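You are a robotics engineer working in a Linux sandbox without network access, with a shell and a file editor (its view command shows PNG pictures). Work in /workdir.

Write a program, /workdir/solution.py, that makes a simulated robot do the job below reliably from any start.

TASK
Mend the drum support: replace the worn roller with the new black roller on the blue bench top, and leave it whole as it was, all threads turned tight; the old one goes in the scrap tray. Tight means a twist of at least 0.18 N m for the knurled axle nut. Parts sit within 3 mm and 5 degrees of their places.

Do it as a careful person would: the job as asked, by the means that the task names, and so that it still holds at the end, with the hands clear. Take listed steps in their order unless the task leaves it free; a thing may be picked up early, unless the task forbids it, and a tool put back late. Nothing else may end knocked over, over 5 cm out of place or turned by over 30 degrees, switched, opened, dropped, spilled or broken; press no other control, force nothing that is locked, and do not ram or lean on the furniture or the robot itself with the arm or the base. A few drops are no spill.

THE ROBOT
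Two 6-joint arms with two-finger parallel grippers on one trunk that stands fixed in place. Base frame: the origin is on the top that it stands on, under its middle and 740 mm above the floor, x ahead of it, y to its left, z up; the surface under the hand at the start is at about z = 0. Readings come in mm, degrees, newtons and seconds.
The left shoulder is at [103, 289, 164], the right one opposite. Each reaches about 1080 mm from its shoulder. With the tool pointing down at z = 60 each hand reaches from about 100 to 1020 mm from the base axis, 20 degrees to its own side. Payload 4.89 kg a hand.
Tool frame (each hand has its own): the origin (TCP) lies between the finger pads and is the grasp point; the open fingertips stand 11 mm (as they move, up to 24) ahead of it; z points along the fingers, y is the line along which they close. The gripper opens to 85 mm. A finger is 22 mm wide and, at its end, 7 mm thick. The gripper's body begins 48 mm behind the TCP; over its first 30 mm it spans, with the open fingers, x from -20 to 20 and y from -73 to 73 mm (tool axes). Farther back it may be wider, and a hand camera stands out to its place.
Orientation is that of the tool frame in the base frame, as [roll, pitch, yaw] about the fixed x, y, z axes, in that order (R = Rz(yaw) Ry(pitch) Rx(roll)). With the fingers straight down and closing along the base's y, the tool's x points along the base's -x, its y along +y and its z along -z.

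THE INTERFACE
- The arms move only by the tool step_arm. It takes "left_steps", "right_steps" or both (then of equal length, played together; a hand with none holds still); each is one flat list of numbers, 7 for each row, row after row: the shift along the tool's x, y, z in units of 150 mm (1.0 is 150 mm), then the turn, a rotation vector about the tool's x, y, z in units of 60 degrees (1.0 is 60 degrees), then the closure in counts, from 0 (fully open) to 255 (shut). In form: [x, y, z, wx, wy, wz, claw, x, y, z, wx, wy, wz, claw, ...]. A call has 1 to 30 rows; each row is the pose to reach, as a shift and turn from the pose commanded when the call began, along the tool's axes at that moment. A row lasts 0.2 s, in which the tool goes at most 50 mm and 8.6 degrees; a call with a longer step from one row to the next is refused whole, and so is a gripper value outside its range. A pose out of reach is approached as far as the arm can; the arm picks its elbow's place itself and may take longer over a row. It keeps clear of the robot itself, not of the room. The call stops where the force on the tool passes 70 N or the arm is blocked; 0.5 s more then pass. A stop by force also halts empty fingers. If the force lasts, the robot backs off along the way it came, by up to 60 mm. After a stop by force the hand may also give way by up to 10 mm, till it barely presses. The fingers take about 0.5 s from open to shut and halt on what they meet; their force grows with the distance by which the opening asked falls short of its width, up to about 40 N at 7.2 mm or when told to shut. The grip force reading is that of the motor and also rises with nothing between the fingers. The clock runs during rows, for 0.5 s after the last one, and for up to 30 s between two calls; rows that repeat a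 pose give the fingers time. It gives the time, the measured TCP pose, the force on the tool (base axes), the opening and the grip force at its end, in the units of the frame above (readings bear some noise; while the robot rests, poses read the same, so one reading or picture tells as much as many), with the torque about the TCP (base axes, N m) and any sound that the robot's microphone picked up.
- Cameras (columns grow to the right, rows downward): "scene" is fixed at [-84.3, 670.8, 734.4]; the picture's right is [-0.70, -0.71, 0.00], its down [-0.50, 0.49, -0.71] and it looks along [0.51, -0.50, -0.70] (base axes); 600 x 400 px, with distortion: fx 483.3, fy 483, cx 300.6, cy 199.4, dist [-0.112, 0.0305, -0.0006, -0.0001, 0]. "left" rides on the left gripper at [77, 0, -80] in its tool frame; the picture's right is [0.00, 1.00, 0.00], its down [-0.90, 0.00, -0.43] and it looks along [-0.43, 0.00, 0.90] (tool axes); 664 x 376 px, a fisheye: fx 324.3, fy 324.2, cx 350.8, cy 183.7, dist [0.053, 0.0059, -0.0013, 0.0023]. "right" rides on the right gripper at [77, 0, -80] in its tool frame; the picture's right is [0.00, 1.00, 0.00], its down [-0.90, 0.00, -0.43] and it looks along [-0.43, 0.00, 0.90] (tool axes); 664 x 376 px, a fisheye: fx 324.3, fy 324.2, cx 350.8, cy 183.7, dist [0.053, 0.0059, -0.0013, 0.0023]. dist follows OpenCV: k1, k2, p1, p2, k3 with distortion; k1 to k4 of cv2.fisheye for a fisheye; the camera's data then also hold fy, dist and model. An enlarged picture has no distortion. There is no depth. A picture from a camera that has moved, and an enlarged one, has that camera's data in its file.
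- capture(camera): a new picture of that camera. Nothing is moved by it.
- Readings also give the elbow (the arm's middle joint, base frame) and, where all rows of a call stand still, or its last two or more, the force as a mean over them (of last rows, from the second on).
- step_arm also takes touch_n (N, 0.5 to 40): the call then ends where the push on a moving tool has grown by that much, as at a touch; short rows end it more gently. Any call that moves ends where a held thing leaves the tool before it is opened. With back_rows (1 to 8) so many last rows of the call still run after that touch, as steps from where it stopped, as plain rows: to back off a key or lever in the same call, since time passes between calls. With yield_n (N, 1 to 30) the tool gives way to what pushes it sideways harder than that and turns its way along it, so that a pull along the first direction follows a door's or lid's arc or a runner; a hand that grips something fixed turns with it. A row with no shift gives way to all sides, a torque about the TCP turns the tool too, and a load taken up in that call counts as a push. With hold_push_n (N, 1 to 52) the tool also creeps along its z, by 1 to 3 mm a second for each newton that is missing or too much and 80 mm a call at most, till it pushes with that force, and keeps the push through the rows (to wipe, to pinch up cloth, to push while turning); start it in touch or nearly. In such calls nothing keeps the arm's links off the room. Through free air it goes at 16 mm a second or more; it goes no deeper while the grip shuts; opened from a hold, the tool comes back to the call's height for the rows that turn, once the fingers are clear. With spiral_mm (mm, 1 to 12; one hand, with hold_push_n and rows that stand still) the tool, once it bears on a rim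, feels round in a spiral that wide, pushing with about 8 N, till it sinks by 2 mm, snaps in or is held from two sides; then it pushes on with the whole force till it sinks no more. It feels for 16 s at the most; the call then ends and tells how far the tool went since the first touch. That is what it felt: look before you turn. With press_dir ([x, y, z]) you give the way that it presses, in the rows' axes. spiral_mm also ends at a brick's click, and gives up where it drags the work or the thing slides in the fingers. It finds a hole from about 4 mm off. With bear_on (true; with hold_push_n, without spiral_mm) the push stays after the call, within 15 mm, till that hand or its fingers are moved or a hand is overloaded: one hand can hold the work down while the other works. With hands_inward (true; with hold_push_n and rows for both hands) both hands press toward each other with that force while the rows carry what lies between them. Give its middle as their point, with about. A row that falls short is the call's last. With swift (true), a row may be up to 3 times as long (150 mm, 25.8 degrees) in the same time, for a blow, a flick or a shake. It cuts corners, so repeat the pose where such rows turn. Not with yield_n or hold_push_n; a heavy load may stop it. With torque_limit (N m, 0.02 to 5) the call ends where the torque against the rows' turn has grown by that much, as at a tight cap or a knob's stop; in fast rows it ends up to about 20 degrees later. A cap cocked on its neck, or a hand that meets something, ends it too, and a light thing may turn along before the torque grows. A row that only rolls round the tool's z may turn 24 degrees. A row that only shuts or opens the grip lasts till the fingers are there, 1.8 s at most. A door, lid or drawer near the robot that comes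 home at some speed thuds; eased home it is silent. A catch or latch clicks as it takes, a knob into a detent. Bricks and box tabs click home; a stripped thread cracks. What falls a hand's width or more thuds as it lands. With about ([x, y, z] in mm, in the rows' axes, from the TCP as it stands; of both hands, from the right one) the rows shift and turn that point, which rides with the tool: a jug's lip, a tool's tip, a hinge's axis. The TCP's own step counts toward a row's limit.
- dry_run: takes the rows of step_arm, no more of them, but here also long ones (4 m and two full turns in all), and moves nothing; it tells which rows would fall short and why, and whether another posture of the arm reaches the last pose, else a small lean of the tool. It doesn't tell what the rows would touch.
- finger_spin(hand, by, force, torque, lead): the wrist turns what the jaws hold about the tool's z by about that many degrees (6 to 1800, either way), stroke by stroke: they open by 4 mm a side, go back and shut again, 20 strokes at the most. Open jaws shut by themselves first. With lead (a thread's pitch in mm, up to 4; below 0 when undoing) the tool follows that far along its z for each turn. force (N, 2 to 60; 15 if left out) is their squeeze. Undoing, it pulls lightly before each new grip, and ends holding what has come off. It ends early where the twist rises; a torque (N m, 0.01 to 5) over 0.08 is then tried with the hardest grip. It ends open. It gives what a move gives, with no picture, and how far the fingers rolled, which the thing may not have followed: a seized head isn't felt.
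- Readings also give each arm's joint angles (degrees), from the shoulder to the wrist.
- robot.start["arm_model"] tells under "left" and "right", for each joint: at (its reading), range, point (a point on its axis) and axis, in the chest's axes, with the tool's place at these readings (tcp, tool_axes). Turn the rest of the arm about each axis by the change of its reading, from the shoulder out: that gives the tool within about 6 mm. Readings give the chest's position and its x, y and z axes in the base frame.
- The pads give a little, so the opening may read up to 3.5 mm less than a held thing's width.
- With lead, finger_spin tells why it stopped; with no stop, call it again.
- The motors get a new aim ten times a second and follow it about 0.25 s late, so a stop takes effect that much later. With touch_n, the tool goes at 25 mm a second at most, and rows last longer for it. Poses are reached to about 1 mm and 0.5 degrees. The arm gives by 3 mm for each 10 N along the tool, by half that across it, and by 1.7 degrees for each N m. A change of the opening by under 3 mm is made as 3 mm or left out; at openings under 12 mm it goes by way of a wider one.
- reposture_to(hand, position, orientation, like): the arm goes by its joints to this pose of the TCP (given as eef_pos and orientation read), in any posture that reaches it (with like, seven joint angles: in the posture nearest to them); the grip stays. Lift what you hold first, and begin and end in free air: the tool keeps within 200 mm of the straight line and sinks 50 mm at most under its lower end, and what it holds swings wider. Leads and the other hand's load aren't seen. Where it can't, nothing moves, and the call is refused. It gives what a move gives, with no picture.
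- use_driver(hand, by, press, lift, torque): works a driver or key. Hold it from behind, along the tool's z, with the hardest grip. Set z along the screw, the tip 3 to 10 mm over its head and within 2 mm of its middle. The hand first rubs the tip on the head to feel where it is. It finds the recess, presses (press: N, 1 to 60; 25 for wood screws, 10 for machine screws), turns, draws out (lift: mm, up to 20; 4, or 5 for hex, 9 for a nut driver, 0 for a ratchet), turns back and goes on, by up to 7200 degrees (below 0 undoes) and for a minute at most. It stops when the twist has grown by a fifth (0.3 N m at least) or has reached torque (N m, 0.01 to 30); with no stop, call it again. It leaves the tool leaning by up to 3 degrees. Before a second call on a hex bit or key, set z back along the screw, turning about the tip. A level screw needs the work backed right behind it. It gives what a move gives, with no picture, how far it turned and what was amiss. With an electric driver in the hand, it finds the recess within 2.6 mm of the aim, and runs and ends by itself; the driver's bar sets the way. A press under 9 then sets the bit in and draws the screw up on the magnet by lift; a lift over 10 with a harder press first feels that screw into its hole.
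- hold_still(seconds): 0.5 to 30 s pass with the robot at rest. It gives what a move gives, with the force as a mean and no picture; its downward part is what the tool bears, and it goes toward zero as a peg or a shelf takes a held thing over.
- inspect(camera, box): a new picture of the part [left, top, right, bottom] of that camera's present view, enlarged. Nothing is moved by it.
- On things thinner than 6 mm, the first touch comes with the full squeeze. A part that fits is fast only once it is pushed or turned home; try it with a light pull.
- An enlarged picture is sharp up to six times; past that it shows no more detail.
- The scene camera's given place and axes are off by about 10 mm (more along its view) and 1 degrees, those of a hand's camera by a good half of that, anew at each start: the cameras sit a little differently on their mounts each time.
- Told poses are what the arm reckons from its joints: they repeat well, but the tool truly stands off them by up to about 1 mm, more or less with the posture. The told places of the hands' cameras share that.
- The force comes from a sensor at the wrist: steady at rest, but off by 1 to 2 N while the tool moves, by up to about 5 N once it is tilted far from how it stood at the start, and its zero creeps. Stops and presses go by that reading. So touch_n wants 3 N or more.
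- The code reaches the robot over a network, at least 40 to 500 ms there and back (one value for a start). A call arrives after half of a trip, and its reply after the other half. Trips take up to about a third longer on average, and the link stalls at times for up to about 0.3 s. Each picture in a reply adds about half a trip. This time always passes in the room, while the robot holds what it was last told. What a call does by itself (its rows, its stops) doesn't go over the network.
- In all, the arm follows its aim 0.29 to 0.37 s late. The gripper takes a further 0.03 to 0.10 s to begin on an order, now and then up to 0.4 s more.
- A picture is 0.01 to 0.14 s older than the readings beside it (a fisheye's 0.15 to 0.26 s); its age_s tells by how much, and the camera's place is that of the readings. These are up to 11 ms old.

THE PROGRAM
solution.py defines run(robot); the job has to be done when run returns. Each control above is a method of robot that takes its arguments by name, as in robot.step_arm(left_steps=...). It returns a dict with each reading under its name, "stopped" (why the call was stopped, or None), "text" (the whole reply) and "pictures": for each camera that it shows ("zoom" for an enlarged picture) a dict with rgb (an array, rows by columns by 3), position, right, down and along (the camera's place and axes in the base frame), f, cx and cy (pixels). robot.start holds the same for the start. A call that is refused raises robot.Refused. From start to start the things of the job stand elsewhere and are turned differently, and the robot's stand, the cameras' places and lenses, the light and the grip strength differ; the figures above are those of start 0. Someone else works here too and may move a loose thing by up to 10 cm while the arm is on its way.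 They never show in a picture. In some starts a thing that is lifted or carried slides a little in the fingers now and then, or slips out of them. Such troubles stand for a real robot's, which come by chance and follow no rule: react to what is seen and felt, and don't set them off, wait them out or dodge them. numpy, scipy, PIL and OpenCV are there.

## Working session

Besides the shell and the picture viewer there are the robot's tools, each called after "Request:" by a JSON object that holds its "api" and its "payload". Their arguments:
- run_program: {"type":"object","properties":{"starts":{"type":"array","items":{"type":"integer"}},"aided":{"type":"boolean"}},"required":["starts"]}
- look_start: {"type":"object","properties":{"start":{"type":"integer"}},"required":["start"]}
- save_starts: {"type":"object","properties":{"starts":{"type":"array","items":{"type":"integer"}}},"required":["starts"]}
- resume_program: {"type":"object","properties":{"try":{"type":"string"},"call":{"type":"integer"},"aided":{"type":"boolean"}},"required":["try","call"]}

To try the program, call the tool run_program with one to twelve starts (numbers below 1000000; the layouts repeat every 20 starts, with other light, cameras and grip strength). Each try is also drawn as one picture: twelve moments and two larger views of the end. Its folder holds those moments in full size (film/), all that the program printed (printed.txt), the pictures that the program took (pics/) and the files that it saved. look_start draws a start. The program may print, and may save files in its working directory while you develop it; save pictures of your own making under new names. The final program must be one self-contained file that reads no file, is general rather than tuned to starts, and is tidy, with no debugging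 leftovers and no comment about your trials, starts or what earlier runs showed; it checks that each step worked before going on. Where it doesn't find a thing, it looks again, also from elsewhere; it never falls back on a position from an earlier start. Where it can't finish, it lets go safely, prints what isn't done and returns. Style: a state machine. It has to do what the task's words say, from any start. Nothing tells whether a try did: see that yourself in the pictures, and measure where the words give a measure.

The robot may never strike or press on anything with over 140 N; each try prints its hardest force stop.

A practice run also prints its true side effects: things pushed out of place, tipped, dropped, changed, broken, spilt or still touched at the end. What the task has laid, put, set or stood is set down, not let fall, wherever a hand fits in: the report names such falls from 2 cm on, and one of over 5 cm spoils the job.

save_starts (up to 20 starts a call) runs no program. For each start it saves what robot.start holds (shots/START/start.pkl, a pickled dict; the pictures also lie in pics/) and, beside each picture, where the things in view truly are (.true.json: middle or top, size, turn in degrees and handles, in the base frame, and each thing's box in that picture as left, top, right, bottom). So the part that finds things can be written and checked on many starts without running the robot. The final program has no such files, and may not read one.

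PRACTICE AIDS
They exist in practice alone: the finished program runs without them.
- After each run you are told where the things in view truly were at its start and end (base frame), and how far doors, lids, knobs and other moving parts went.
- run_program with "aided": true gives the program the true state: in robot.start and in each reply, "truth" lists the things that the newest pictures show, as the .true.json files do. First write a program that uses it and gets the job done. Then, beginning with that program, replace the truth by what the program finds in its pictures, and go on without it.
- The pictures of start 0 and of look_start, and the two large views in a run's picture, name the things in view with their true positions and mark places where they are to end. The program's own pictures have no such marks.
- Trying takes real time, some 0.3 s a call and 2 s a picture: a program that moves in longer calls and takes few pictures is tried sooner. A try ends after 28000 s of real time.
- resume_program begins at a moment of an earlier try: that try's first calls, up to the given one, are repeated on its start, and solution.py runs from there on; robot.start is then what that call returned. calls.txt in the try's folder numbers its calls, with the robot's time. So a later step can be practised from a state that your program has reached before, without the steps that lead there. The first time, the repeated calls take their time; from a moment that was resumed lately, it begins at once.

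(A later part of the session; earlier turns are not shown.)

```bash
mkdir -p /workdir/dev; cd /workdir/dev; cat > base.py <<'EOF'
import math, pickle
import numpy as np, cv2
from scipy.spatial.transform import Rotation as Rot

def down(yaw=0.0, tilt=0.0):
    """tool pointing down, turned by yaw about base z; tilt about tool y"""
    return (Rot.from_euler('z', yaw, degrees=True) * Rot.from_matrix(np.diag([-1., 1, -1])) * Rot.from_euler('y', tilt, degrees=True))

class Arm:
    def __init__(s, robot, side):
        s.r, s.side = robot, side
        s.last = robot.start
        s.claw = 0
    @property
    def p(s): return np.array(s.last[s.side + '_eef_pos'], float)
    @property
    def R(s): return Rot.from_euler('xyz', s.last[s.side + '_orientation'], degrees=True)
    @property
    def f(s): return np.array(s.last[s.side + '_ft_force'], float)
    @property
    def gap(s): return s.last[s.side + '_finger_gap']
    def call(s, rows, **kw):
        s.last = s.r.step_arm(**{s.side + '_steps': [float(v) for r in rows for v in r]}, **kw)
        return s.last
    def move(s, p=None, R=None, claw=None, step=40., hold=1, **kw):
        p = s.p if p is None else np.array(p, float)
        R = s.R if R is None else R
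        if claw is not None: s.claw = claw
        while True:
            d = s.R.inv().apply(p - s.p)
            w = np.degrees((s.R.inv() * R).as_rotvec())
            roll = np.hypot(w[0], w[1]) < 0.0
            n = max(1, math.ceil(np.linalg.norm(d) / step), math.ceil(np.linalg.norm(w) / 8.0))
            m = min(n, 30 - hold)
            rows = [[*(d * k / n / 150), *(w * k / n / 60), s.claw] for k in range(1, m + 1)]
            rows += [rows[-1]] * hold
            s.call(rows, **kw)
            if m == n or s.last['stopped']: return s.last
    def rel(s, d, **kw):
        return s.move(s.p + np.array(d, float), **kw)
    def grip(s, claw, n=2):
        s.claw = claw
        return s.call([[0, 0, 0, 0, 0, 0, claw]] * n)
    def show(s, tag=''):
        l = s.last
        print(tag, 't', l['time'], 'p', l[s.side + '_eef_pos'], 'o', l[s.side + '_orientation'], 'F', l[s.side + '_ft_force'], 'T', l[s.side + '_wrist_torque'], 'gap', s.gap, 'gf', l[s.side + '_grasp_force'], 'j', l[s.side + '_joint angles'], 'stop', l['stopped'])
EOF
cat > e1.py <<'EOF'
def run(robot):
    L = Arm(robot, 'left')
    L.move([300, 300, 380], down(0)); L.show()
    print(L.last['text']); print(L.last.keys(), L.last['pictures'].keys())
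    L.move([300, 170, 300], down(0)); L.show()
    r = robot.capture(camera='left'); print(r['text'], r.keys())
    L.move([330, 180, 300], down(0, -20)); L.show()
    robot.capture(camera='left')
    r = robot.inspect(camera='left', box=[100, 0, 600, 376]); print(r['text'], {k: v for k, v in r['pictures']['zoom'].items() if k != 'rgb'}, r['pictures']['zoom']['rgb'].shape)
    L.move([252, 150, 260], down(0)); L.show()
    robot.capture(camera='left')
    L.move([252, 150, 130], down(0)); L.show()
    robot.capture(camera='left')
    r = robot.inspect(camera='left', box=[270, 120, 430, 280])
    L.move([252, 150, 130], down(90)); L.show()
    robot.capture(camera='left')
    L.move([252, 200, 130], down(-90)); L.show()
    L.move([252, 200, 110], down(-90, -35)); L.show()
    robot.capture(camera='left')
    L.move([252, 200, 200], down(0)); L.show()
EOF
cat base.py e1.py > ../solution.py
```

```text
(no output)
```

Request:
{"api": "run_program", "payload": {"starts": [0], "aided": true}}

```text
start 0: the program ran to its end; ended at 24 s after 17 calls; force stops 0; side effects: none; picture: runs/002_start0/film.png
truly, at the start (base frame, mm): black roller middle [327.0, 314.0, 13.0], turned -157.0 degrees; keeper ring middle [252.0, 150.0, 48.0], turned -90.0 degrees; black roller middle [252.0, -10.0, 29.0], turned -90.0 degrees; keeper ring middle [252.0, -10.0, 48.0], turned -90.0 degrees; knurled axle nut middle [252.0, 150.0, 60.0], turned -90.0 degrees; fluff cap middle [252.0, 150.0, 79.0], turned -90.0 degrees; knurled axle nut middle [252.0, -10.0, 60.0], turned -90.0 degrees; fluff cap middle [252.0, -10.0, 79.0], turned -90.0 degrees; worn roller middle [252.0, 150.0, 29.0], turned -90.0 degrees; drum scrap top [158.0, -222.0, 4.0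], turned -60.0 degrees; leaflet middle [510.0, 183.0, 133.0], turned -89.0 degrees
truly, at the end (base frame, mm): black roller middle [327.0, 314.0, 13.0], turned -157.0 degrees; keeper ring middle [252.0, 150.0, 48.0], turned -90.0 degrees; black roller middle [252.0, -10.0, 29.0], turned -90.0 degrees; keeper ring middle [252.0, -10.0, 48.0], turned -90.0 degrees; knurled axle nut middle [252.0, 150.0, 60.0], turned -90.0 degrees; fluff cap middle [252.0, 150.0, 79.0], turned -90.0 degrees; knurled axle nut middle [252.0, -10.0, 60.0], turned -90.0 degrees; fluff cap middle [252.0, -10.0, 79.0], turned -90.0 degrees; worn roller middle [252.0, 150.0, 29.0], turned -90.0 degrees; drum scrap top [158.0, -222.0, 4.0], turned -60.0 degrees; drum support bracket middle [254.0, 70.0, 40.0], turned -90.0 degrees; leaflet middle [510.0, 183.0, 133.0], turned -89.0 degrees
, -0.01, 0.0]
right_finger_gap: 85.1
right_grasp_force: 0.1
right_joint angles: [18.5, 9.3, 0.0, 80.4, 89.7, 90.0, 18.6]
right_elbow: [123.1, -391.1, 583.1]
left joints allow a turn about the tool's z of: [170.0, -170.0]
chest position: [-0.0, 0.2, 164.1]
chest axes: [[1.0, 0.0001, 0.0], [-0.0001, 1.0, 0.0], [0.0, 0.0, 1.0]]
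dict_keys(['stopped', 'text', 'time', 'left_eef_pos', 'left_orientation', 'left_ft_force', 'left_wrist_torque', 'left_finger_gap', 'left_grasp_force', 'left_joint angles', 'left_elbow', 'right_eef_pos', 'right_orientation', 'right_ft_force', 'right_wrist_torque', 'right_finger_gap', 'right_grasp_force', 'right_joint angles', 'right_elbow', "left joints allow a turn about the tool's z of", 'chest position', 'chest axes', 'truth', 'pictures']) dict_keys([])
 t 3.9 p [299.4, 170.0, 299.6] o [-179.9, -0.1, -179.9] F [0.1, 0.2, 0.2] T [-0.03, 0.03, 0.0] gap 85.1 gf 0.0 j [23.3, -24.0, 0.0, 115.5, 91.5, 89.8, 23.5] stop None
taken dict_keys(['stopped', 'text', 'taken', 'truth', 'pictures'])
 t 6.0 p [329.9, 179.3, 300.6] o [180.0, 19.8, 179.8] F [0.3, 0.0, -0.6] T [0.0, 0.01, -0.04] gap 85.1 gf 0.0 j [25.9, -29.9, 0.0, 125.0, 113.2, 98.4, 24.4] stop None
0.97 times; it has an f, cx and cy of its own {'position': array([230.8, 179.2, 350.4]), 'right': array([ 0.0022,  1.    , -0.0012]), 'down': array([ 7.019e-01, -7.000e-04,  7.123e-01]), 'along': array([ 0.7123, -0.0024, -0.7019]), 'f': 315.0, 'cx': 333.4, 'cy': 324.7, 'age_s': 0.239} (664, 664, 3)
 t 8.4 p [252.3, 150.6, 259.9] o [179.9, 0.2, 179.8] F [0.2, -0.1, 0.7] T [0.01, 0.05, 0.0] gap 85.1 gf 0.1 j [30.8, -26.1, 0.0, 122.5, 96.5, 90.2, 30.6] stop None
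 t 10.7 p [251.6, 149.7, 129.2] o [180.0, 0.0, -179.8] F [-0.1, -0.2, 0.2] T [0.03, -0.02, 0.01] gap 85.1 gf 0.0 j [30.8, -18.8, 0.0, 138.6, 119.8, 90.0, 31.0] stop None
 t 15.0 p [251.6, 149.8, 130.1] o [-180.0, -0.2, -89.9] F [-0.2, -0.3, 0.4] T [0.03, -0.02, 0.0] gap 85.1 gf 0.1 j [30.6, -19.0, 0.0, 138.7, 119.8, 89.8, 120.7] stop None
 t 17.9 p [252.2, 166.7, 130.3] o [179.8, -0.1, -32.4] F [0.0, -0.4, 0.3] T [0.03, 0.0, 0.01] gap 85.1 gf 0.1 j [27.7, -21.7, 0.0, 140.2, 118.6, 89.8, 175.3] stop None
 t 19.0 p [253.1, 167.6, 130.1] o [179.3, 0.0, -31.9] F [0.1, -0.3, 0.2] T [0.05, 0.02, -0.01] gap 85.1 gf 0.0 j [27.1, -21.8, 0.0, 140.2, 118.3, 89.3, 175.1] stop None
 t 24.4 p [252.1, 200.1, 200.2] o [180.0, 0.0, -179.9] F [0.0, 0.1, -0.2] T [-0.02, 0.01, -0.01] gap 85.1 gf 0.0 j [21.5, -31.7, 0.0, 134.0, 102.2, 90.0, 21.6] stop None
```

```bash
cd /workdir; ls runs/002_start0 runs/002_start0/pics; cat runs/002_start0/calls.txt | cut -c1-200
```

```text
runs/002_start0:
calls.txt
film
film.png
pics
printed.txt
solution.py

runs/002_start0/pics:
000_left.json
000_left.png
000_right.json
000_right.png
000_scene.json
000_scene.png
003_left.json
003_left.png
006_left.json
006_left.png
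007_zoom.json
007_zoom.png
009_left.json
009_left.png
011_left.json
011_left.png
013_zoom.json
013_zoom.png
015_left.json
015_left.png
019_left.json
019_left.png
1 2.0 s step_arm
2 3.9 s step_arm
3 4.2 s capture
4 6.0 s step_arm
5 6.2 s capture
6 6.6 s inspect
7 8.4 s step_arm
8 8.7 s capture
9 10.7 s step_arm
10 11.0 s capture
11 11.4 s inspect
12 15.0 s step_arm
13 15.2 s capture
14 17.9 s step_arm
15 19.0 s step_arm
16 19.3 s capture
17 24.4 s step_arm
```

View /workdir/runs/002_start0/pics/007_zoom.png

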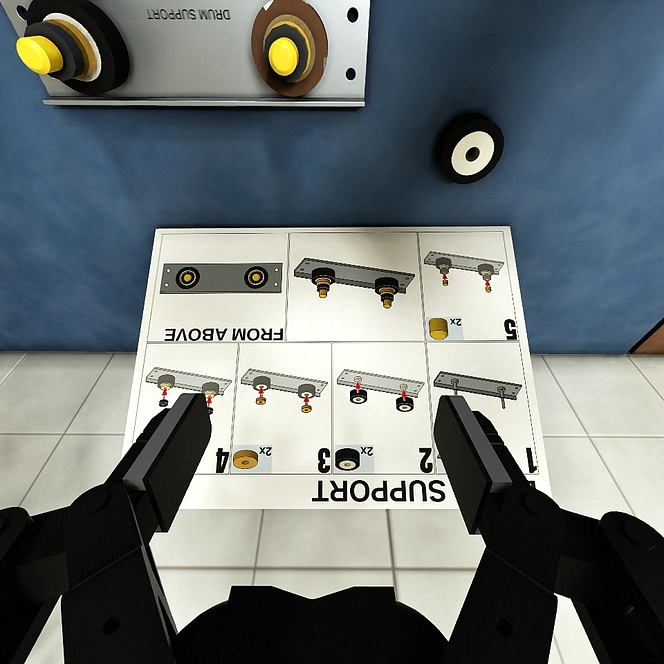

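View /workdir/runs/002_start0/pics/009_left.png

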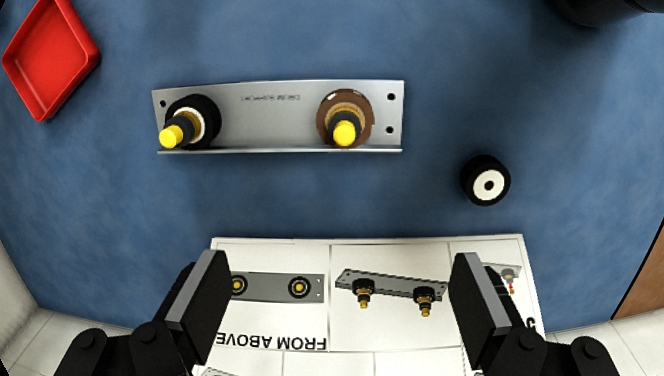

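View /workdir/runs/002_start0/pics/011_left.png

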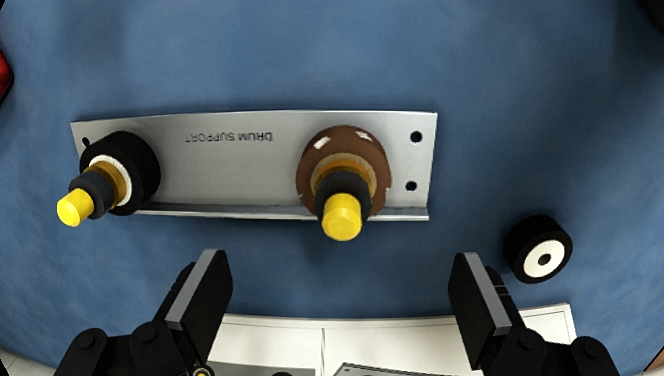

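View /workdir/runs/002_start0/pics/013_zoom.png

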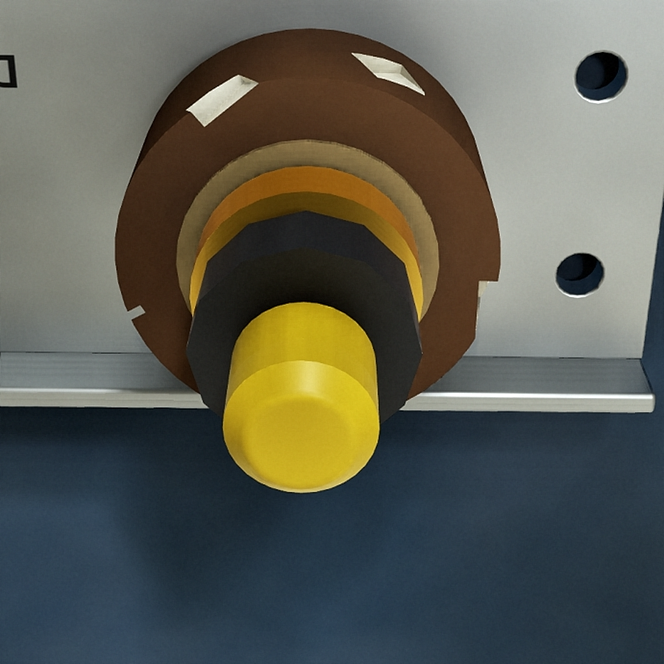

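View /workdir/runs/002_start0/film.png

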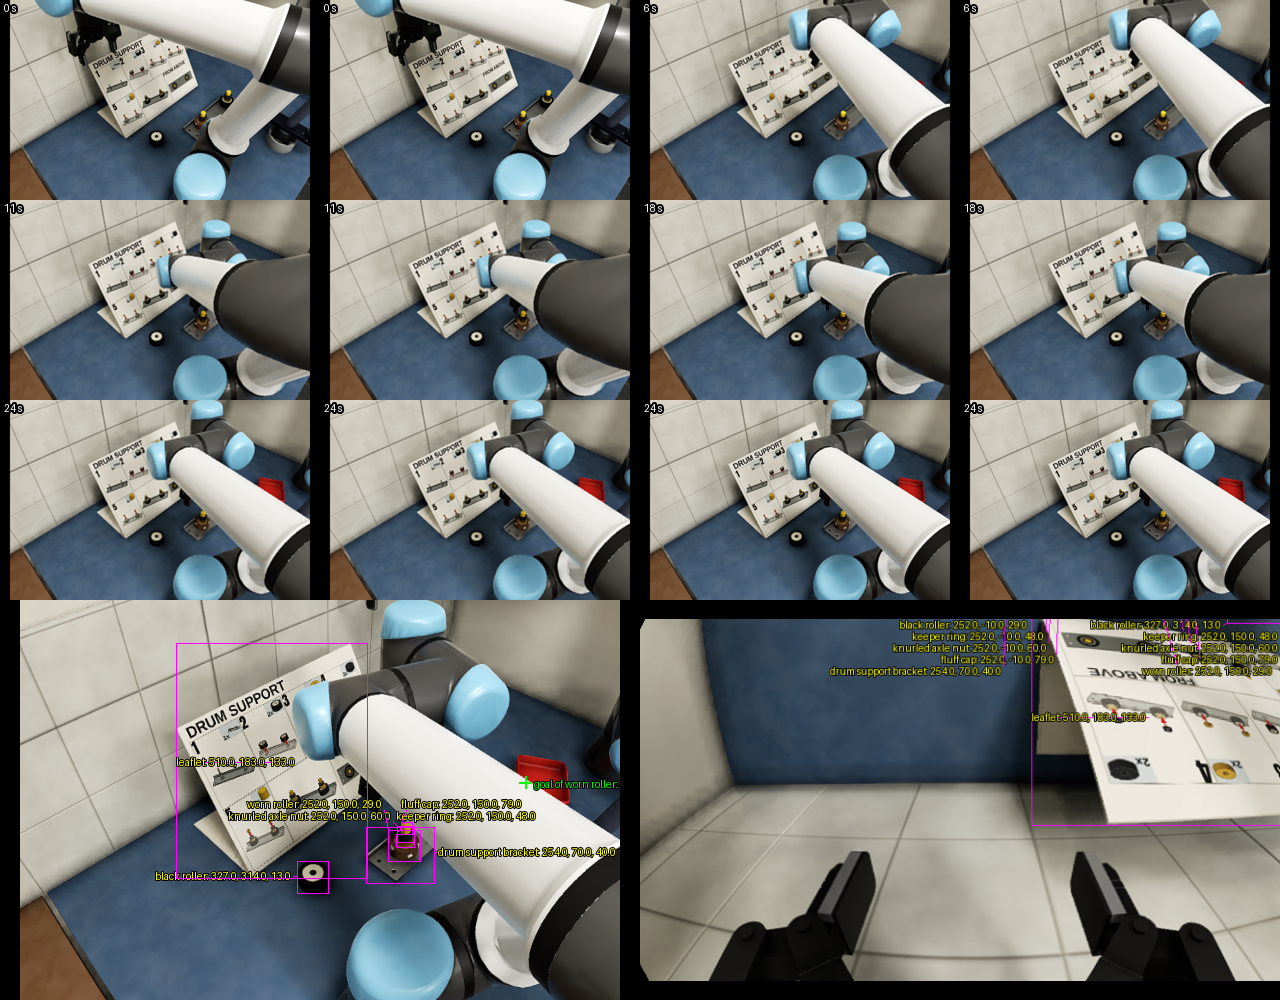

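```bash
cd /workdir/dev; cat ../runs/002_start0/pics/013_zoom.json; echo; cat ../runs/002_start0/pics/011_left.json; cat >> base.py <<'EOF'
    def fine(s, p, R=None, n=3, tol=0.15):
        for i in range(n):
            s.move(p, R)
            if np.linalg.norm(s.p - p) < tol: break
def truth(robot, cam='left', names=None):
    r = robot.capture(camera=cam)
    for t in r.get('truth', []):
        if t['name'] not in ('leaflet', 'drum scrap') and not (t['name'] != 'worn roller' and abs(t['centre'][1] - OTHER[1]) < 1 and abs(t['centre'][0] - OTHER[0]) < 1):
            print('   ', t['name'], t['centre'], 'yaw', t['yaw'], 'tilt', t.get('tilt'), t.get('foot_top_z'))
    return r
def extra(r):
    print('   >>', ' | '.join(l for l in r['text'].split('\n') if not l.startswith(('left_', 'right_', 'chest', 'time', 'left joints', 'right joints'))))
def claw_for(gap): return float(np.clip(255 * (85 - gap) / 85, 0, 255))
OTHER = (252, -10)
EOF
cat > e2.py <<'EOF'
def run(robot):
    L = Arm(robot, 'left')
    A = np.array([252., 150, 0])
    up = lambda z: A + [0, 0, z]
    D = down(0)
    L.move([300, 300, 380], D)
    L.move(up(140), D); L.show('above')
    for i in range(3):
        L.move(up(140), D); L.show('fine')
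    for c in (40, 80, 120, 160, 200, 240, 255, 150):
        L.grip(c); L.show('claw %d' % c)
    L.fine(up(97), D); L.show('at cap')
    L.grip(255, 3); L.show('gripped'); extra(L.last)
    robot.inspect(camera='left', box=[250, 176, 450, 376])
    for i in range(8):
        L.call([[0, 0, -2 / 150, 0, 0, 0, 255]] * 2); L.show('pull'); extra(L.last)
    truth(robot)
    L.move(up(140), D); L.show('up')
    robot.inspect(camera='left', box=[250, 150, 450, 350])
    P = np.array([160., 200, 0])
    L.move(P + [0, 0, 140], D)
    L.move(P + [0, 0, 34], D); L.show()
    L.move(P + [0, 0, 20], D, touch_n=4, step=1); L.show('down'); extra(L.last)
    L.grip(130); L.move(P + [0, 0, 80], D); truth(robot)
    robot.inspect(camera='left', box=[270, 120, 430, 280])
    L.move(P + [0, 0, 140], D)
    L.move(up(140), D)
    robot.inspect(camera='left', box=[270, 110, 430, 270])
    L.fine(up(79), D); L.show('at nut')
    r = L.last = robot.finger_spin(hand='left', by=-360, lead=-1.5); L.show('spin'); extra(r)
    truth(robot)
EOF
cat base.py e2.py > ../solution.py
```

```text
{"position": [174.7, 149.0, 210.1], "right": [-0.0055, 1.0, 0.0004], "down": [0.9022, 0.0047, 0.4314], "along": [0.4314, 0.0028, -0.9022], "f": 1290.1, "cx": 335.3, "cy": 262.4, "age_s": 0.227}
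{"position": [174.8, 148.9, 210.1], "right": [-0.0056, 1.0, 0.0004], "down": [0.9022, 0.0049, 0.4313], "along": [0.4313, 0.0028, -0.9022], "f": 324.3, "cx": 350.8, "cy": 183.7, "fy": 324.2, "dist": [0.053, 0.0059, -0.0013, 0.0023], "model": "fisheye", "age_s": 0.254}
```

Request:
{"api": "run_program", "payload": {"starts": [0], "aided": true}}

```text
start 0: the program ran to its end; ended at 94 s after 44 calls; force stops 0; side effects: none; picture: runs/003_start0/film.png
truly, at the start (base frame, mm): black roller middle [327.0, 314.0, 13.0], turned -157.0 degrees; keeper ring middle [252.0, 150.0, 48.0], turned -90.0 degrees; black roller middle [252.0, -10.0, 29.0], turned -90.0 degrees; keeper ring middle [252.0, -10.0, 48.0], turned -90.0 degrees; knurled axle nut middle [252.0, 150.0, 60.0], turned -90.0 degrees; fluff cap middle [252.0, 150.0, 79.0], turned -90.0 degrees; knurled axle nut middle [252.0, -10.0, 60.0], turned -90.0 degrees; fluff cap middle [252.0, -10.0, 79.0], turned -90.0 degrees; worn roller middle [252.0, 150.0, 29.0], turned -90.0 degrees; drum scrap top [158.0, -222.0, 4.0], turned -60.0 degrees; leaflet middle [510.0, 183.0, 133.0], turned -89.0 degrees
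truly, at the end (base frame, mm): black roller middle [327.0, 314.0, 13.0], turned -157.0 degrees; keeper ring middle [251.0, 150.0, 48.0], turned -90.0 degrees; black roller middle [252.0, -10.0, 29.0], turned -90.0 degrees; keeper ring middle [252.0, -10.0, 48.0], turned -90.0 degrees; knurled axle nut middle [251.0, 150.0, 61.0], turned -90.0 degrees; fluff cap middle [164.0, 218.0, 9.0], turned -13.0 degrees; knurled axle nut middle [252.0, -10.0, 60.0], turned -90.0 degrees; fluff cap middle [252.0, -10.0, 79.0], turned -90.0 degrees; worn roller middle [251.0, 150.0, 29.0], turned -90.0 degrees; drum scrap top [158.0, -222.0, 4.0], turned -60.0 degrees; drum support bracket middle [253.0, 70.0, 40.0], turned -90.0 degrees; leaflet middle [510.0, 183.0, 133.0], turned -89.0 degrees; scrap tray middle [158.0, -222.0, 14.0], turned -60.0 degrees
None
   >> 
    black roller [327.0, 314.0, 13.0] yaw -157.0 tilt 0 [0.0, 26.0]
    keeper ring [252.0, 150.0, 48.0] yaw -90.0 tilt 0 [44.0, 53.0]
    knurled axle nut [252.0, 150.0, 60.0] yaw -90.0 tilt 0 [52.0, 67.0]
    fluff cap [253.0, 150.0, 95.0] yaw -90.0 tilt 0 [86.0, 103.0]
    worn roller [252.0, 150.0, 29.0] yaw -90.0 tilt 0 [16.0, 42.0]
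    drum support bracket [254.0, 70.0, 40.0] yaw -90.0 tilt 0 [0.0, 80.0]
    scrap tray [158.0, -222.0, 14.0] yaw -60.0 tilt 0 [0.0, 28.0]
up t 39.0 p [252.1, 150.5, 140.5] o [179.9, 0.0, -179.7] F [-0.1, -0.2, 0.1] T [0.01, -0.02, -0.01] gap 18.1 gf 39.7 j [30.7, -19.9, 0.0, 137.4, 117.4, 90.1, 31.0] stop None
 t 42.6 p [160.4, 200.1, 38.9] o [-179.9, 0.2, 179.8] F [0.0, -0.3, 0.7] T [0.02, 0.0, 0.02] gap 18.1 gf 40.2 j [31.8, -26.5, 0.0, 158.8, 132.6, 90.0, 31.6] stop None
down t 44.5 p [160.1, 200.3, 36.9] o [-179.9, 0.1, 179.8] F [0.1, 0.1, 0.8] T [-0.03, 0.02, 0.01] gap 18.1 gf 39.9 j [31.8, -26.1, 0.0, 159.0, 133.0, 90.0, 31.6] stop None
   >> left hand out of reach, approached as far as the arm can: row 5 (row 5: the arm would meet the robot's body; short by 4.0 mm and 0.0 degrees)
    black roller [327.0, 314.0, 13.0] yaw -157.0 tilt 0 [0.0, 26.0]
    keeper ring [252.0, 150.0, 48.0] yaw -90.0 tilt 0 [44.0, 53.0]
    knurled axle nut [252.0, 150.0, 60.0] yaw -90.0 tilt 0 [52.0, 67.0]
    fluff cap [164.0, 218.0, 9.0] yaw -13.0 tilt 90 [-1.0, 19.0]
    worn roller [252.0, 150.0, 29.0] yaw -90.0 tilt 0 [16.0, 42.0]
    drum support bracket [254.0, 70.0, 40.0] yaw -90.0 tilt 0 [0.0, 80.0]
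    scrap tray [158.0, -222.0, 14.0] yaw -60.0 tilt 0 [0.0, 28.0]
at nut t 56.1 p [252.1, 149.8, 78.9] o [179.9, -0.1, -179.7] F [-0.2, -0.2, 0.3] T [0.02, -0.02, 0.0] gap 42.0 gf 0.1 j [30.7, -12.4, 0.0, 143.6, 131.1, 90.1, 31.1] stop None
spin t 94.0 p [251.8, 149.6, 79.5] o [179.4, 0.4, -179.9] F [-0.3, -0.2, 0.1] T [0.02, -0.05, 0.0] gap 44.8 gf 0.1 j [31.4, -12.4, 0.0, 143.4, 131.1, 90.7, 31.5] stop None
   >> fingers rolled: -360.0 | strokes: 4
    black roller [327.0, 314.0, 13.0] yaw -157.0 tilt 0 [0.0, 26.0]
    keeper ring [251.0, 150.0, 48.0] yaw -90.0 tilt 0 [44.0, 53.0]
    knurled axle nut [251.0, 150.0, 61.0] yaw -90.0 tilt 0 [54.0, 69.0]
    fluff cap [164.0, 218.0, 9.0] yaw -13.0 tilt 90 [-1.0, 19.0]
    worn roller [251.0, 150.0, 29.0] yaw -90.0 tilt 0 [16.0, 42.0]
    drum support bracket [253.0, 70.0, 40.0] yaw -90.0 tilt 0 [0.0, 80.0]
    scrap tray [158.0, -222.0, 14.0] yaw -60.0 tilt 0 [0.0, 28.0]
```

```bash
cd /workdir; head -40 runs/003_start0/printed.txt | cut -c1-170; ls runs/003_start0/pics | grep png; cat > dev/mont.py <<'EOF'
import sys, cv2, numpy as np, os
# mont.py out cols scale files...
out, cols, sc = sys.argv[1], int(sys.argv[2]), float(sys.argv[3])
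ims = []
for f in sys.argv[4:]:
    im = cv2.imread(f); im = cv2.resize(im, None, fx=sc, fy=sc, interpolation=cv2.INTER_AREA)
    parts = f.split('/')
    tag = (parts[-3].replace('start', 's') + ' ' if len(parts) > 2 else '') + parts[-1][:-4]
    cv2.putText(im, tag, (3, 14), 0, 0.45, (0, 255, 0), 1); ims.append(im)
h = max(i.shape[0] for i in ims); w = max(i.shape[1] for i in ims)
rows = (len(ims) + cols - 1) // cols
M = np.zeros((rows * h, cols * w, 3), np.uint8)
for k, im in enumerate(ims): M[k // cols * h:k // cols * h + im.shape[0], k % cols * w:k % cols * w + im.shape[1]] = im
cv2.imwrite(out, M)
EOF
python3 dev/mont.py tmp/m.png 2 0.9 $(ls runs/003_start0/pics/*zoom.png)
```

```text
above t 4.7 p [250.5, 150.2, 139.7] o [-179.8, -0.2, -179.9] F [0.0, 0.1, 0.5] T [-0.03, 0.01, 0.01] gap 85.1 gf 0.0 j [30.6, -20.0, 0.0, 137.6, 117.5, 89.8, 30.8] stop N
fine t 6.0 p [252.1, 150.3, 139.7] o [179.9, 0.2, 179.6] F [-0.1, 0.3, 0.9] T [-0.05, 0.0, 0.0] gap 85.1 gf 0.1 j [30.9, -19.8, 0.0, 137.5, 117.8, 90.2, 30.5] stop None
fine t 7.3 p [252.6, 149.7, 140.6] o [-179.8, -0.2, -179.9] F [-0.1, -0.1, 0.5] T [0.01, -0.01, 0.0] gap 85.1 gf 0.0 j [30.5, -19.8, 0.0, 137.4, 117.5, 89.7, 30.6] stop N
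fine t 8.7 p [251.1, 149.7, 140.5] o [179.9, 0.2, -179.9] F [0.1, 0.0, 0.5] T [0.0, 0.03, 0.0] gap 85.1 gf 0.1 j [31.0, -19.9, 0.0, 137.5, 117.6, 90.2, 31.2] stop None
claw 40 t 10.2 p [251.1, 149.6, 139.4] o [179.5, -0.2, -179.9] F [-0.2, 0.1, 0.5] T [-0.03, -0.02, 0.0] gap 72.4 gf 0.1 j [31.1, -19.5, 0.0, 137.2, 117.4, 90.3, 31.3] sto
claw 80 t 11.7 p [251.2, 149.4, 140.0] o [179.8, 0.1, -179.9] F [0.0, 0.3, 0.0] T [-0.05, 0.0, 0.0] gap 58.3 gf 0.0 j [31.1, -19.8, 0.0, 137.4, 117.6, 90.2, 31.2] stop No
claw 120 t 13.2 p [251.2, 149.4, 140.0] o [179.8, 0.1, -179.9] F [0.0, 0.2, 0.2] T [-0.04, 0.01, -0.01] gap 45.2 gf 0.0 j [31.1, -19.8, 0.0, 137.4, 117.6, 90.2, 31.2] sto
claw 160 t 14.7 p [251.2, 149.4, 140.0] o [179.8, 0.1, -179.9] F [0.2, 0.2, 0.0] T [-0.03, 0.04, -0.01] gap 31.2 gf 0.0 j [31.1, -19.8, 0.0, 137.4, 117.6, 90.2, 31.2] sto
claw 200 t 16.2 p [251.2, 149.4, 139.9] o [179.8, 0.1, -179.9] F [0.0, 0.0, 0.1] T [-0.01, 0.01, -0.01] gap 18.4 gf 0.0 j [31.1, -19.8, 0.0, 137.4, 117.6, 90.2, 31.2] sto
claw 240 t 17.7 p [251.2, 149.4, 139.9] o [179.8, 0.1, -179.9] F [0.0, 0.0, 0.1] T [-0.01, 0.01, -0.01] gap 4.8 gf 0.0 j [31.1, -19.8, 0.0, 137.4, 117.6, 90.2, 31.2] stop
claw 255 t 19.2 p [251.2, 149.4, 139.9] o [179.8, 0.1, -179.9] F [0.1, 0.2, 0.0] T [-0.04, 0.02, -0.01] gap 0.0 gf 32.6 j [31.1, -19.8, 0.0, 137.4, 117.6, 90.2, 31.2] sto
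claw 150 t 20.7 p [251.2, 149.4, 139.9] o [179.8, 0.1, -179.9] F [-0.1, 0.1, 0.1] T [-0.03, -0.02, -0.01] gap 34.8 gf 0.0 j [31.1, -19.8, 0.0, 137.4, 117.6, 90.2, 31.2] s
at cap t 24.8 p [251.8, 150.3, 97.0] o [179.9, 0.0, 179.7] F [0.2, 0.0, 0.4] T [0.01, 0.03, 0.0] gap 34.8 gf 0.1 j [30.8, -15.1, 0.0, 142.0, 126.8, 90.1, 30.5] stop None
gripped t 26.5 p [251.9, 149.8, 97.2] o [180.0, 0.0, 179.7] F [0.1, -2.4, 1.1] T [-0.08, 0.02, -0.01] gap 18.1 gf 39.9 j [30.7, -15.1, 0.0, 142.0, 126.8, 90.0, 30.5] stop
   >> 
pull t 28.2 p [251.9, 149.9, 97.2] o [-179.9, -0.1, 179.7] F [-0.5, -4.3, -5.0] T [-0.11, 0.03, 0.0] gap 18.1 gf 40.1 j [30.7, -15.1, 0.0, 141.9, 126.8, 89.9, 30.4] stop 
   >> 
pull t 29.5 p [252.5, 150.5, 101.0] o [179.9, -0.1, 179.7] F [-0.8, -1.0, -0.2] T [-0.01, 0.04, 0.0] gap 18.1 gf 39.8 j [30.6, -15.6, 0.0, 141.5, 125.8, 90.0, 30.4] stop 
   >> heard: pop
pull t 30.8 p [252.5, 150.4, 103.3] o [179.9, 0.0, 179.7] F [-0.1, -0.4, -0.1] T [-0.02, 0.03, 0.0] gap 18.1 gf 39.1 j [30.7, -15.8, 0.0, 141.3, 125.4, 90.0, 30.4] stop N
   >> 
pull t 32.1 p [252.3, 150.3, 105.0] o [179.9, 0.0, 179.7] F [0.0, -0.2, -0.1] T [0.01, 0.03, -0.01] gap 18.1 gf 39.6 j [30.7, -16.1, 0.0, 141.1, 125.0, 90.1, 30.4] stop N
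   >> 
pull t 33.4 p [252.3, 150.3, 107.1] o [179.9, 0.0, 179.7] F [0.3, 0.0, 0.1] T [-0.02, 0.03, -0.01] gap 18.1 gf 39.3 j [30.7, -16.3, 0.0, 140.9, 124.5, 90.1, 30.4] stop No
   >> 
pull t 34.7 p [252.2, 150.2, 108.9] o [179.9, 0.0, 179.7] F [0.2, -0.1, -0.3] T [0.0, 0.04, -0.03] gap 18.1 gf 39.3 j [30.7, -16.5, 0.0, 140.7, 124.1, 90.1, 30.4] stop No
   >> 
pull t 36.0 p [252.2, 150.3, 111.0] o [179.9, 0.0, 179.7] F [0.1, -0.2, -0.2] T [0.01, 0.02, 0.0] gap 18.1 gf 39.6 j [30.7, -16.8, 0.0, 140.5, 123.7, 90.1, 30.5] stop Non
   >> 
pull t 37.3 p [252.3, 150.1, 112.9] o [179.9, 0.0, 179.7] F [-0.1, -0.1, 0.1] T [0.02, 0.0, -0.01] gap 18.1 gf 39.8 j [30.7, -17.0, 0.0, 140.3, 123.2, 90.1, 30.5] stop No
   >> 
    black roller [327.0, 314.0, 13.0] yaw -157.0 tilt 0 [0.0, 26.0]
    keeper ring [252.0, 150.0, 48.0] yaw -90.0 tilt 0 [44.0, 53.0]
    knurled axle nut [252.0, 150.0, 60.0] yaw -90.0 tilt 0 [52.0, 67.0]
    fluff cap [253.0, 150.0, 95.0] yaw -90.0 tilt 0 [86.0, 103.0]
    worn roller [252.0, 150.0, 29.0] yaw -90.0 tilt 0 [16.0, 42.0]
    drum support bracket [254.0, 70.0, 40.0] yaw -90.0 tilt 0 [0.0, 80.0]
    scrap tray [158.0, -222.0, 14.0] yaw -60.0 tilt 0 [0.0, 28.0]
up t 39.0 p [252.1, 150.5, 140.5] o [179.9, 0.0, -179.7] F [-0.1, -0.2, 0.1] T [0.01, -0.02, -0.01] gap 18.1 gf 39.7 j [30.7, -19.9, 0.0, 137.4, 117.4, 90.1, 31.0] stop N
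 t 42.6 p [160.4, 200.1, 38.9] o [-179.9, 0.2, 179.8] F [0.0, -0.3, 0.7] T [0.02, 0.0, 0.02] gap 18.1 gf 40.2 j [31.8, -26.5, 0.0, 158.8, 132.6, 90.0, 31.6] stop None
000_left.png
000_right.png
000_scene.png
022_zoom.png
033_left.png
035_zoom.png
043_left.png
044_zoom.png
047_zoom.png
054_left.png
```

View /workdir/tmp/m.png

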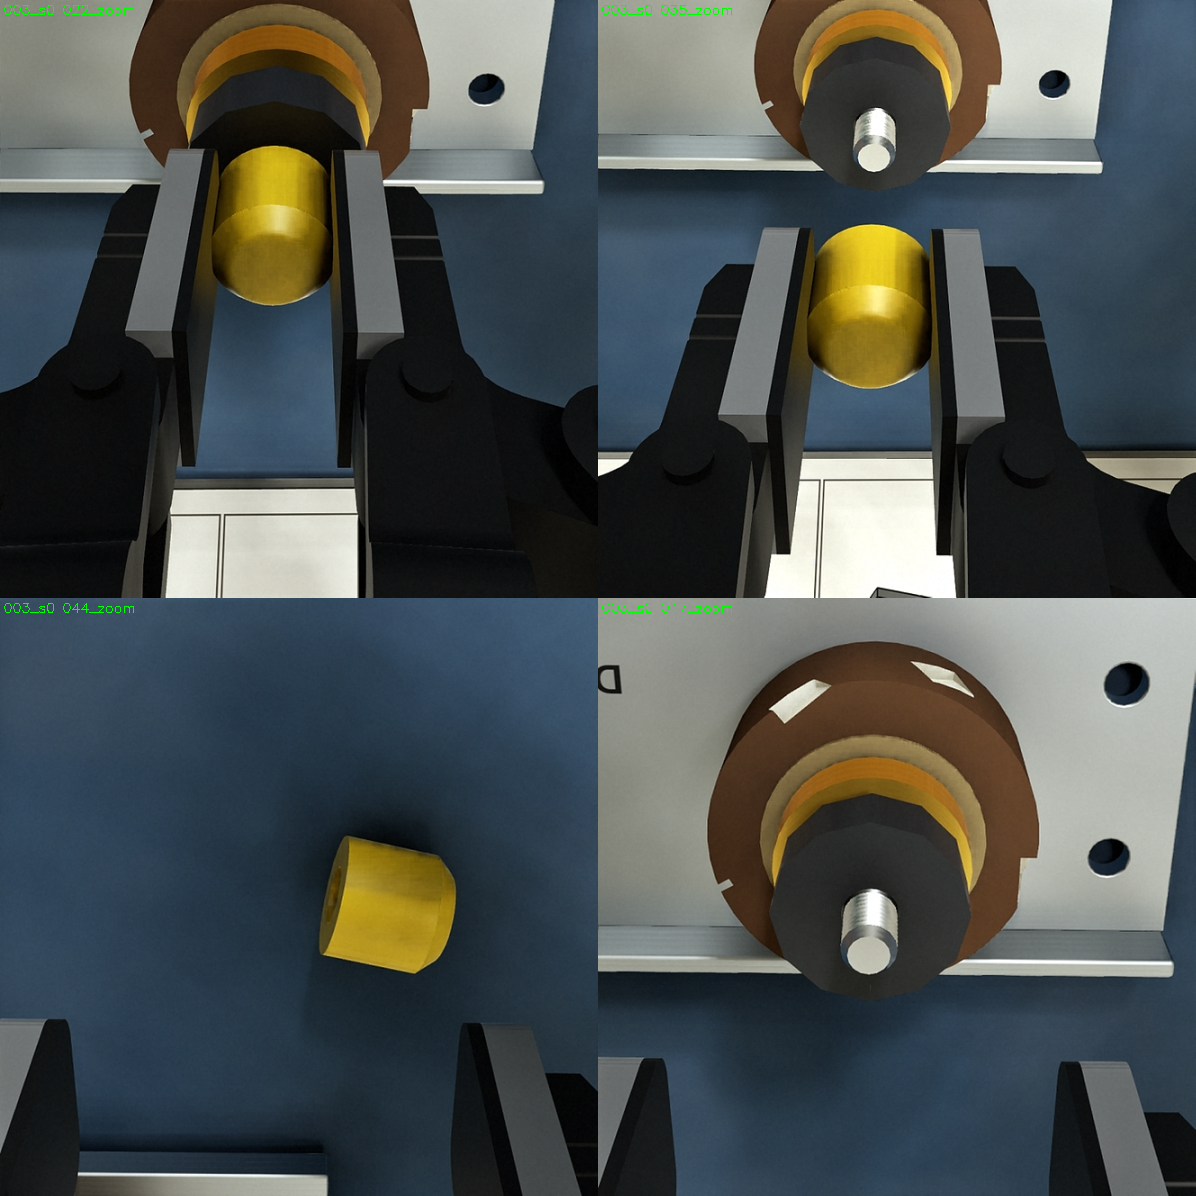

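```bash
cd /workdir/dev; cat > e3.py <<'EOF'
import time
def run(robot):
    L = Arm(robot, 'left')
    L.last = robot.hold_still(seconds=0.5)
    for i in range(5):
        t0 = time.time()
        r = L.last = robot.finger_spin(hand='left', by=-720, lead=-1.5); L.show('spin'); extra(r)
        print('real', time.time() - t0)
        truth(robot)
        if L.gap < 32: break
    robot.inspect(camera='left', box=[250, 150, 450, 350])
EOF
cat base.py e3.py > ../solution.py
```

```text
(no output)
```

Request:
{"api": "resume_program", "payload": {"try": "003_start0", "call": 44, "aided": true}}

```text
start 0: the program ran to its end; ended at 274 s after 8 calls; force stops 0; side effects: drum nut1 is still touched; picture: runs/004_start0/film.png
truly, at the start (base frame, mm): black roller middle [327.0, 314.0, 13.0], turned -157.0 degrees; keeper ring middle [252.0, 150.0, 48.0], turned -90.0 degrees; black roller middle [252.0, -10.0, 29.0], turned -90.0 degrees; keeper ring middle [252.0, -10.0, 48.0], turned -90.0 degrees; knurled axle nut middle [252.0, 150.0, 60.0], turned -90.0 degrees; fluff cap middle [252.0, 150.0, 79.0], turned -90.0 degrees; knurled axle nut middle [252.0, -10.0, 60.0], turned -90.0 degrees; fluff cap middle [252.0, -10.0, 79.0], turned -90.0 degrees; worn roller middle [252.0, 150.0, 29.0], turned -90.0 degrees; drum scrap top [158.0, -222.0, 4.0], turned -60.0 degrees; leaflet middle [510.0, 183.0, 133.0], turned -89.0 degrees
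truly, at the end (base frame, mm): black roller middle [327.0, 314.0, 13.0], turned -157.0 degrees; keeper ring middle [249.0, 151.0, 48.0], turned -89.0 degrees; black roller middle [251.0, -9.0, 29.0], turned -89.0 degrees; keeper ring middle [251.0, -9.0, 48.0], turned -89.0 degrees; knurled axle nut middle [248.0, 151.0, 73.0], turned 31.0 degrees; fluff cap middle [164.0, 218.0, 9.0], turned -13.0 degrees; knurled axle nut middle [251.0, -9.0, 60.0], turned -89.0 degrees; fluff cap middle [251.0, -9.0, 79.0], turned -89.0 degrees; worn roller middle [248.0, 151.0, 29.0], turned -89.0 degrees; drum scrap top [158.0, -222.0, 4.0], turned -60.0 degrees; drum support bracket middle [252.0, 71.0, 40.0], turned -89.0 degrees; leaflet middle [510.0, 183.0, 133.0], turned -89.0 degrees; scrap tray middle [158.0, -222.0, 14.0], turned -60.0 degrees
9.0 tilt 0 [56.0, 71.0]
    fluff cap [164.0, 218.0, 9.0] yaw -13.0 tilt 90 [-1.0, 19.0]
    knurled axle nut [252.0, -9.0, 60.0] yaw -89.0 tilt 0 [52.0, 67.0]
    fluff cap [252.0, -9.0, 79.0] yaw -89.0 tilt 0 [71.0, 88.0]
    worn roller [250.0, 151.0, 29.0] yaw -89.0 tilt 0 [16.0, 42.0]
    drum support bracket [253.0, 71.0, 40.0] yaw -89.0 tilt 0 [0.0, 80.0]
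    scrap tray [158.0, -222.0, 14.0] yaw -60.0 tilt 0 [0.0, 28.0]
spin t 234.3 p [249.2, 150.4, 85.9] o [179.0, 0.1, 179.4] F [0.0, 0.0, 0.7] T [-0.02, -0.01, 0.01] gap 44.8 gf 0.1 j [31.6, -13.4, 0.0, 142.8, 129.0, 90.9, 31.0] stop None
   >> fingers rolled: -720.0 | strokes: 6
real 83.19281506538391
    black roller [327.0, 314.0, 13.0] yaw -157.0 tilt 0 [0.0, 26.0]
    keeper ring [249.0, 151.0, 48.0] yaw -89.0 tilt 0 [44.0, 53.0]
    black roller [251.0, -9.0, 29.0] yaw -89.0 tilt 0 [16.0, 42.0]
    keeper ring [251.0, -9.0, 48.0] yaw -89.0 tilt 0 [44.0, 53.0]
    knurled axle nut [249.0, 151.0, 66.0] yaw -89.0 tilt 0 [59.0, 74.0]
    fluff cap [164.0, 218.0, 9.0] yaw -13.0 tilt 90 [-1.0, 19.0]
    knurled axle nut [251.0, -9.0, 60.0] yaw -89.0 tilt 0 [52.0, 67.0]
    fluff cap [251.0, -9.0, 79.0] yaw -89.0 tilt 0 [71.0, 88.0]
    worn roller [249.0, 151.0, 29.0] yaw -89.0 tilt 0 [16.0, 42.0]
    drum support bracket [252.0, 71.0, 40.0] yaw -89.0 tilt 0 [0.0, 80.0]
    scrap tray [158.0, -222.0, 14.0] yaw -60.0 tilt 0 [0.0, 28.0]
spin t 272.7 p [248.9, 151.0, 92.1] o [-179.6, 0.9, -60.9] F [-0.1, 0.4, -0.1] T [-0.07, -0.02, -0.02] gap 30.0 gf 40.2 j [31.5, -14.3, 0.0, 142.2, 127.2, 90.8, 150.7] stop it has come off its thread and is still held
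   >> fingers rolled: -480.0 | strokes: 4 | stopped: it has come off its thread and is still held
real 61.20944666862488
    black roller [327.0, 314.0, 13.0] yaw -157.0 tilt 0 [0.0, 26.0]
    keeper ring [249.0, 151.0, 48.0] yaw -89.0 tilt 0 [44.0, 53.0]
    black roller [251.0, -9.0, 29.0] yaw -89.0 tilt 0 [16.0, 42.0]
    keeper ring [251.0, -9.0, 48.0] yaw -89.0 tilt 0 [44.0, 53.0]
    knurled axle nut [248.0, 151.0, 73.0] yaw 31.0 tilt 2 [64.0, 81.0]
    fluff cap [164.0, 218.0, 9.0] yaw -13.0 tilt 90 [-1.0, 19.0]
    knurled axle nut [251.0, -9.0, 60.0] yaw -89.0 tilt 0 [52.0, 67.0]
    fluff cap [251.0, -9.0, 79.0] yaw -89.0 tilt 0 [71.0, 88.0]
    worn roller [248.0, 151.0, 29.0] yaw -89.0 tilt 0 [16.0, 42.0]
    drum support bracket [252.0, 71.0, 40.0] yaw -89.0 tilt 0 [0.0, 80.0]
    scrap tray [158.0, -222.0, 14.0] yaw -60.0 tilt 0 [0.0, 28.0]
```

```bash
cd /workdir/dev; cat > e4.py <<'EOF'
import time
def dry(A, poses):
    rows = []
    for p, R in poses:
        d = A.R.inv().apply(np.array(p, float) - A.p)
        w = np.degrees((A.R.inv() * R).as_rotvec())
        rows += [*(d / 150), *(w / 60), A.claw]
    return A.r.dry_run(**{A.side + '_steps': [float(v) for v in rows]})
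def run(robot):
    L = Arm(robot, 'left'); Rr = Arm(robot, 'right')
    D = down(0)
    r = dry(L, [([160, 200, 200], D), ([160, 200, 25], D)])
    print({k: v for k, v in r.items()})
    r = dry(L, [([260, 200, 200], D), ([260, 200, 25], D)])
    print({k: v for k, v in r.items()})
    r = dry(Rr, [([300, 200, 300], D), ([228, 384, 200], D), ([228, 384, 25], D)])
    print({k: v for k, v in r.items()})
    t0 = time.time()
    for y in range(400, -401, -50):
        s = ''
        for x in range(50, 451, 50):
            r = dry(L, [([350, y * 0.7, 250], D), ([x, y, 150], D), ([x, y, 25], D)])
            t = r['text']
            s += ' .' if 'short' not in t else (' b' if 'body' in t else ' X')
        print('%5d' % y, s)
    print(time.time() - t0)
EOF
cat base.py e4.py > ../solution.py
```

```text
(no output)
```

Request:
{"api": "run_program", "payload": {"starts": [1]}}

```text
start 1: the program ran to its end; ended at 47 s after 156 calls; force stops 0; side effects: none; picture: runs/005_start1/film.png
truly, at the start (base frame, mm): black roller middle [228.0, 384.0, 13.0], turned -165.0 degrees; keeper ring middle [252.0, 150.0, 48.0], turned -90.0 degrees; black roller middle [252.0, -10.0, 29.0], turned -90.0 degrees; keeper ring middle [252.0, -10.0, 48.0], turned -90.0 degrees; knurled axle nut middle [252.0, 150.0, 60.0], turned -90.0 degrees; fluff cap middle [252.0, 150.0, 79.0], turned -90.0 degrees; knurled axle nut middle [252.0, -10.0, 60.0], turned -90.0 degrees; fluff cap middle [252.0, -10.0, 79.0], turned -90.0 degrees; worn roller middle [252.0, 150.0, 29.0], turned -90.0 degrees; drum scrap top [349.0, -211.0, 4.0], turned -62.0 degrees; leaflet middle [456.0, 131.0, 133.0], turned -75.0 degrees; scrap tray middle [349.0, -211.0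, 14.0], turned -62.0 degrees
truly, at the end (base frame, mm): black roller middle [228.0, 384.0, 13.0], turned -165.0 degrees; keeper ring middle [252.0, 150.0, 48.0], turned -90.0 degrees; black roller middle [252.0, -10.0, 29.0], turned -90.0 degrees; keeper ring middle [252.0, -10.0, 48.0], turned -90.0 degrees; knurled axle nut middle [252.0, 150.0, 60.0], turned -90.0 degrees; fluff cap middle [252.0, 150.0, 79.0], turned -90.0 degrees; knurled axle nut middle [252.0, -10.0, 60.0], turned -90.0 degrees; fluff cap middle [252.0, -10.0, 79.0], turned -90.0 degrees; worn roller middle [252.0, 150.0, 29.0], turned -90.0 degrees; drum scrap top [349.0, -211.0, 4.0], turned -62.0 degrees; leaflet middle [456.0, 131.0, 133.0], turned -75.0 degrees; scrap tray middle [349.0, -211.0, 14.0], turned -62.0 degrees
{'stopped': None, 'text': "left hand would fall short: row 2 (row 2: the arm would meet the robot's body; short by 11.0 mm and 0.0 degrees; no clear posture reaches the last pose from here; it does with the tool turned by [0.0, 15.0, 0.0] degrees about the base axes)", 'left hand would fall short': "row 2 (row 2: the arm would meet the robot's body; short by 11.0 mm and 0.0 degrees; no clear posture reaches the last pose from here; it does with the tool turned by [0.0, 15.0, 0.0] degrees about the base axes)", 'pictures': {}}
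{'stopped': None, 'text': 'every row is in reach', 'every row is in reach': '', 'pictures': {}}
{'stopped': None, 'text': 'right hand would fall short: row 3 (row 3: the arm would meet the other arm; short by 103.0 mm and 0.0 degrees; no clear posture reaches the last pose from here; it does with the tool turned by [0.0, 15.0, 0.0] degrees about the base axes)', 'right hand would fall short': 'row 3 (row 3: the arm would meet the other arm; short by 103.0 mm and 0.0 degrees; no clear posture reaches the last pose from here; it does with the tool turned by [0.0, 15.0, 0.0] degrees about the base axes)', 'pictures': {}}
  400  b b b b b b . . .
  350  b b b b b . . . .
  300  b b b b b . . . .
  250  b b b b . . . . .
  200  b b b . . . . . .
  150  . . . . . . . . .
  100  . . . . . . . . .
   50  b . . . . . . . .
    0  b b . . . . . . X
  -50  b . . . . . . . X
 -100  . . . . . . . . .
 -150  X . . . . . . X X
 -200  X X . . . . . X X
 -250  X X X X X X X X X
 -300  X X X X X X X X X
 -350  X X X X X X X X X
 -400  X X X X X X X X X
76.52443504333496
```

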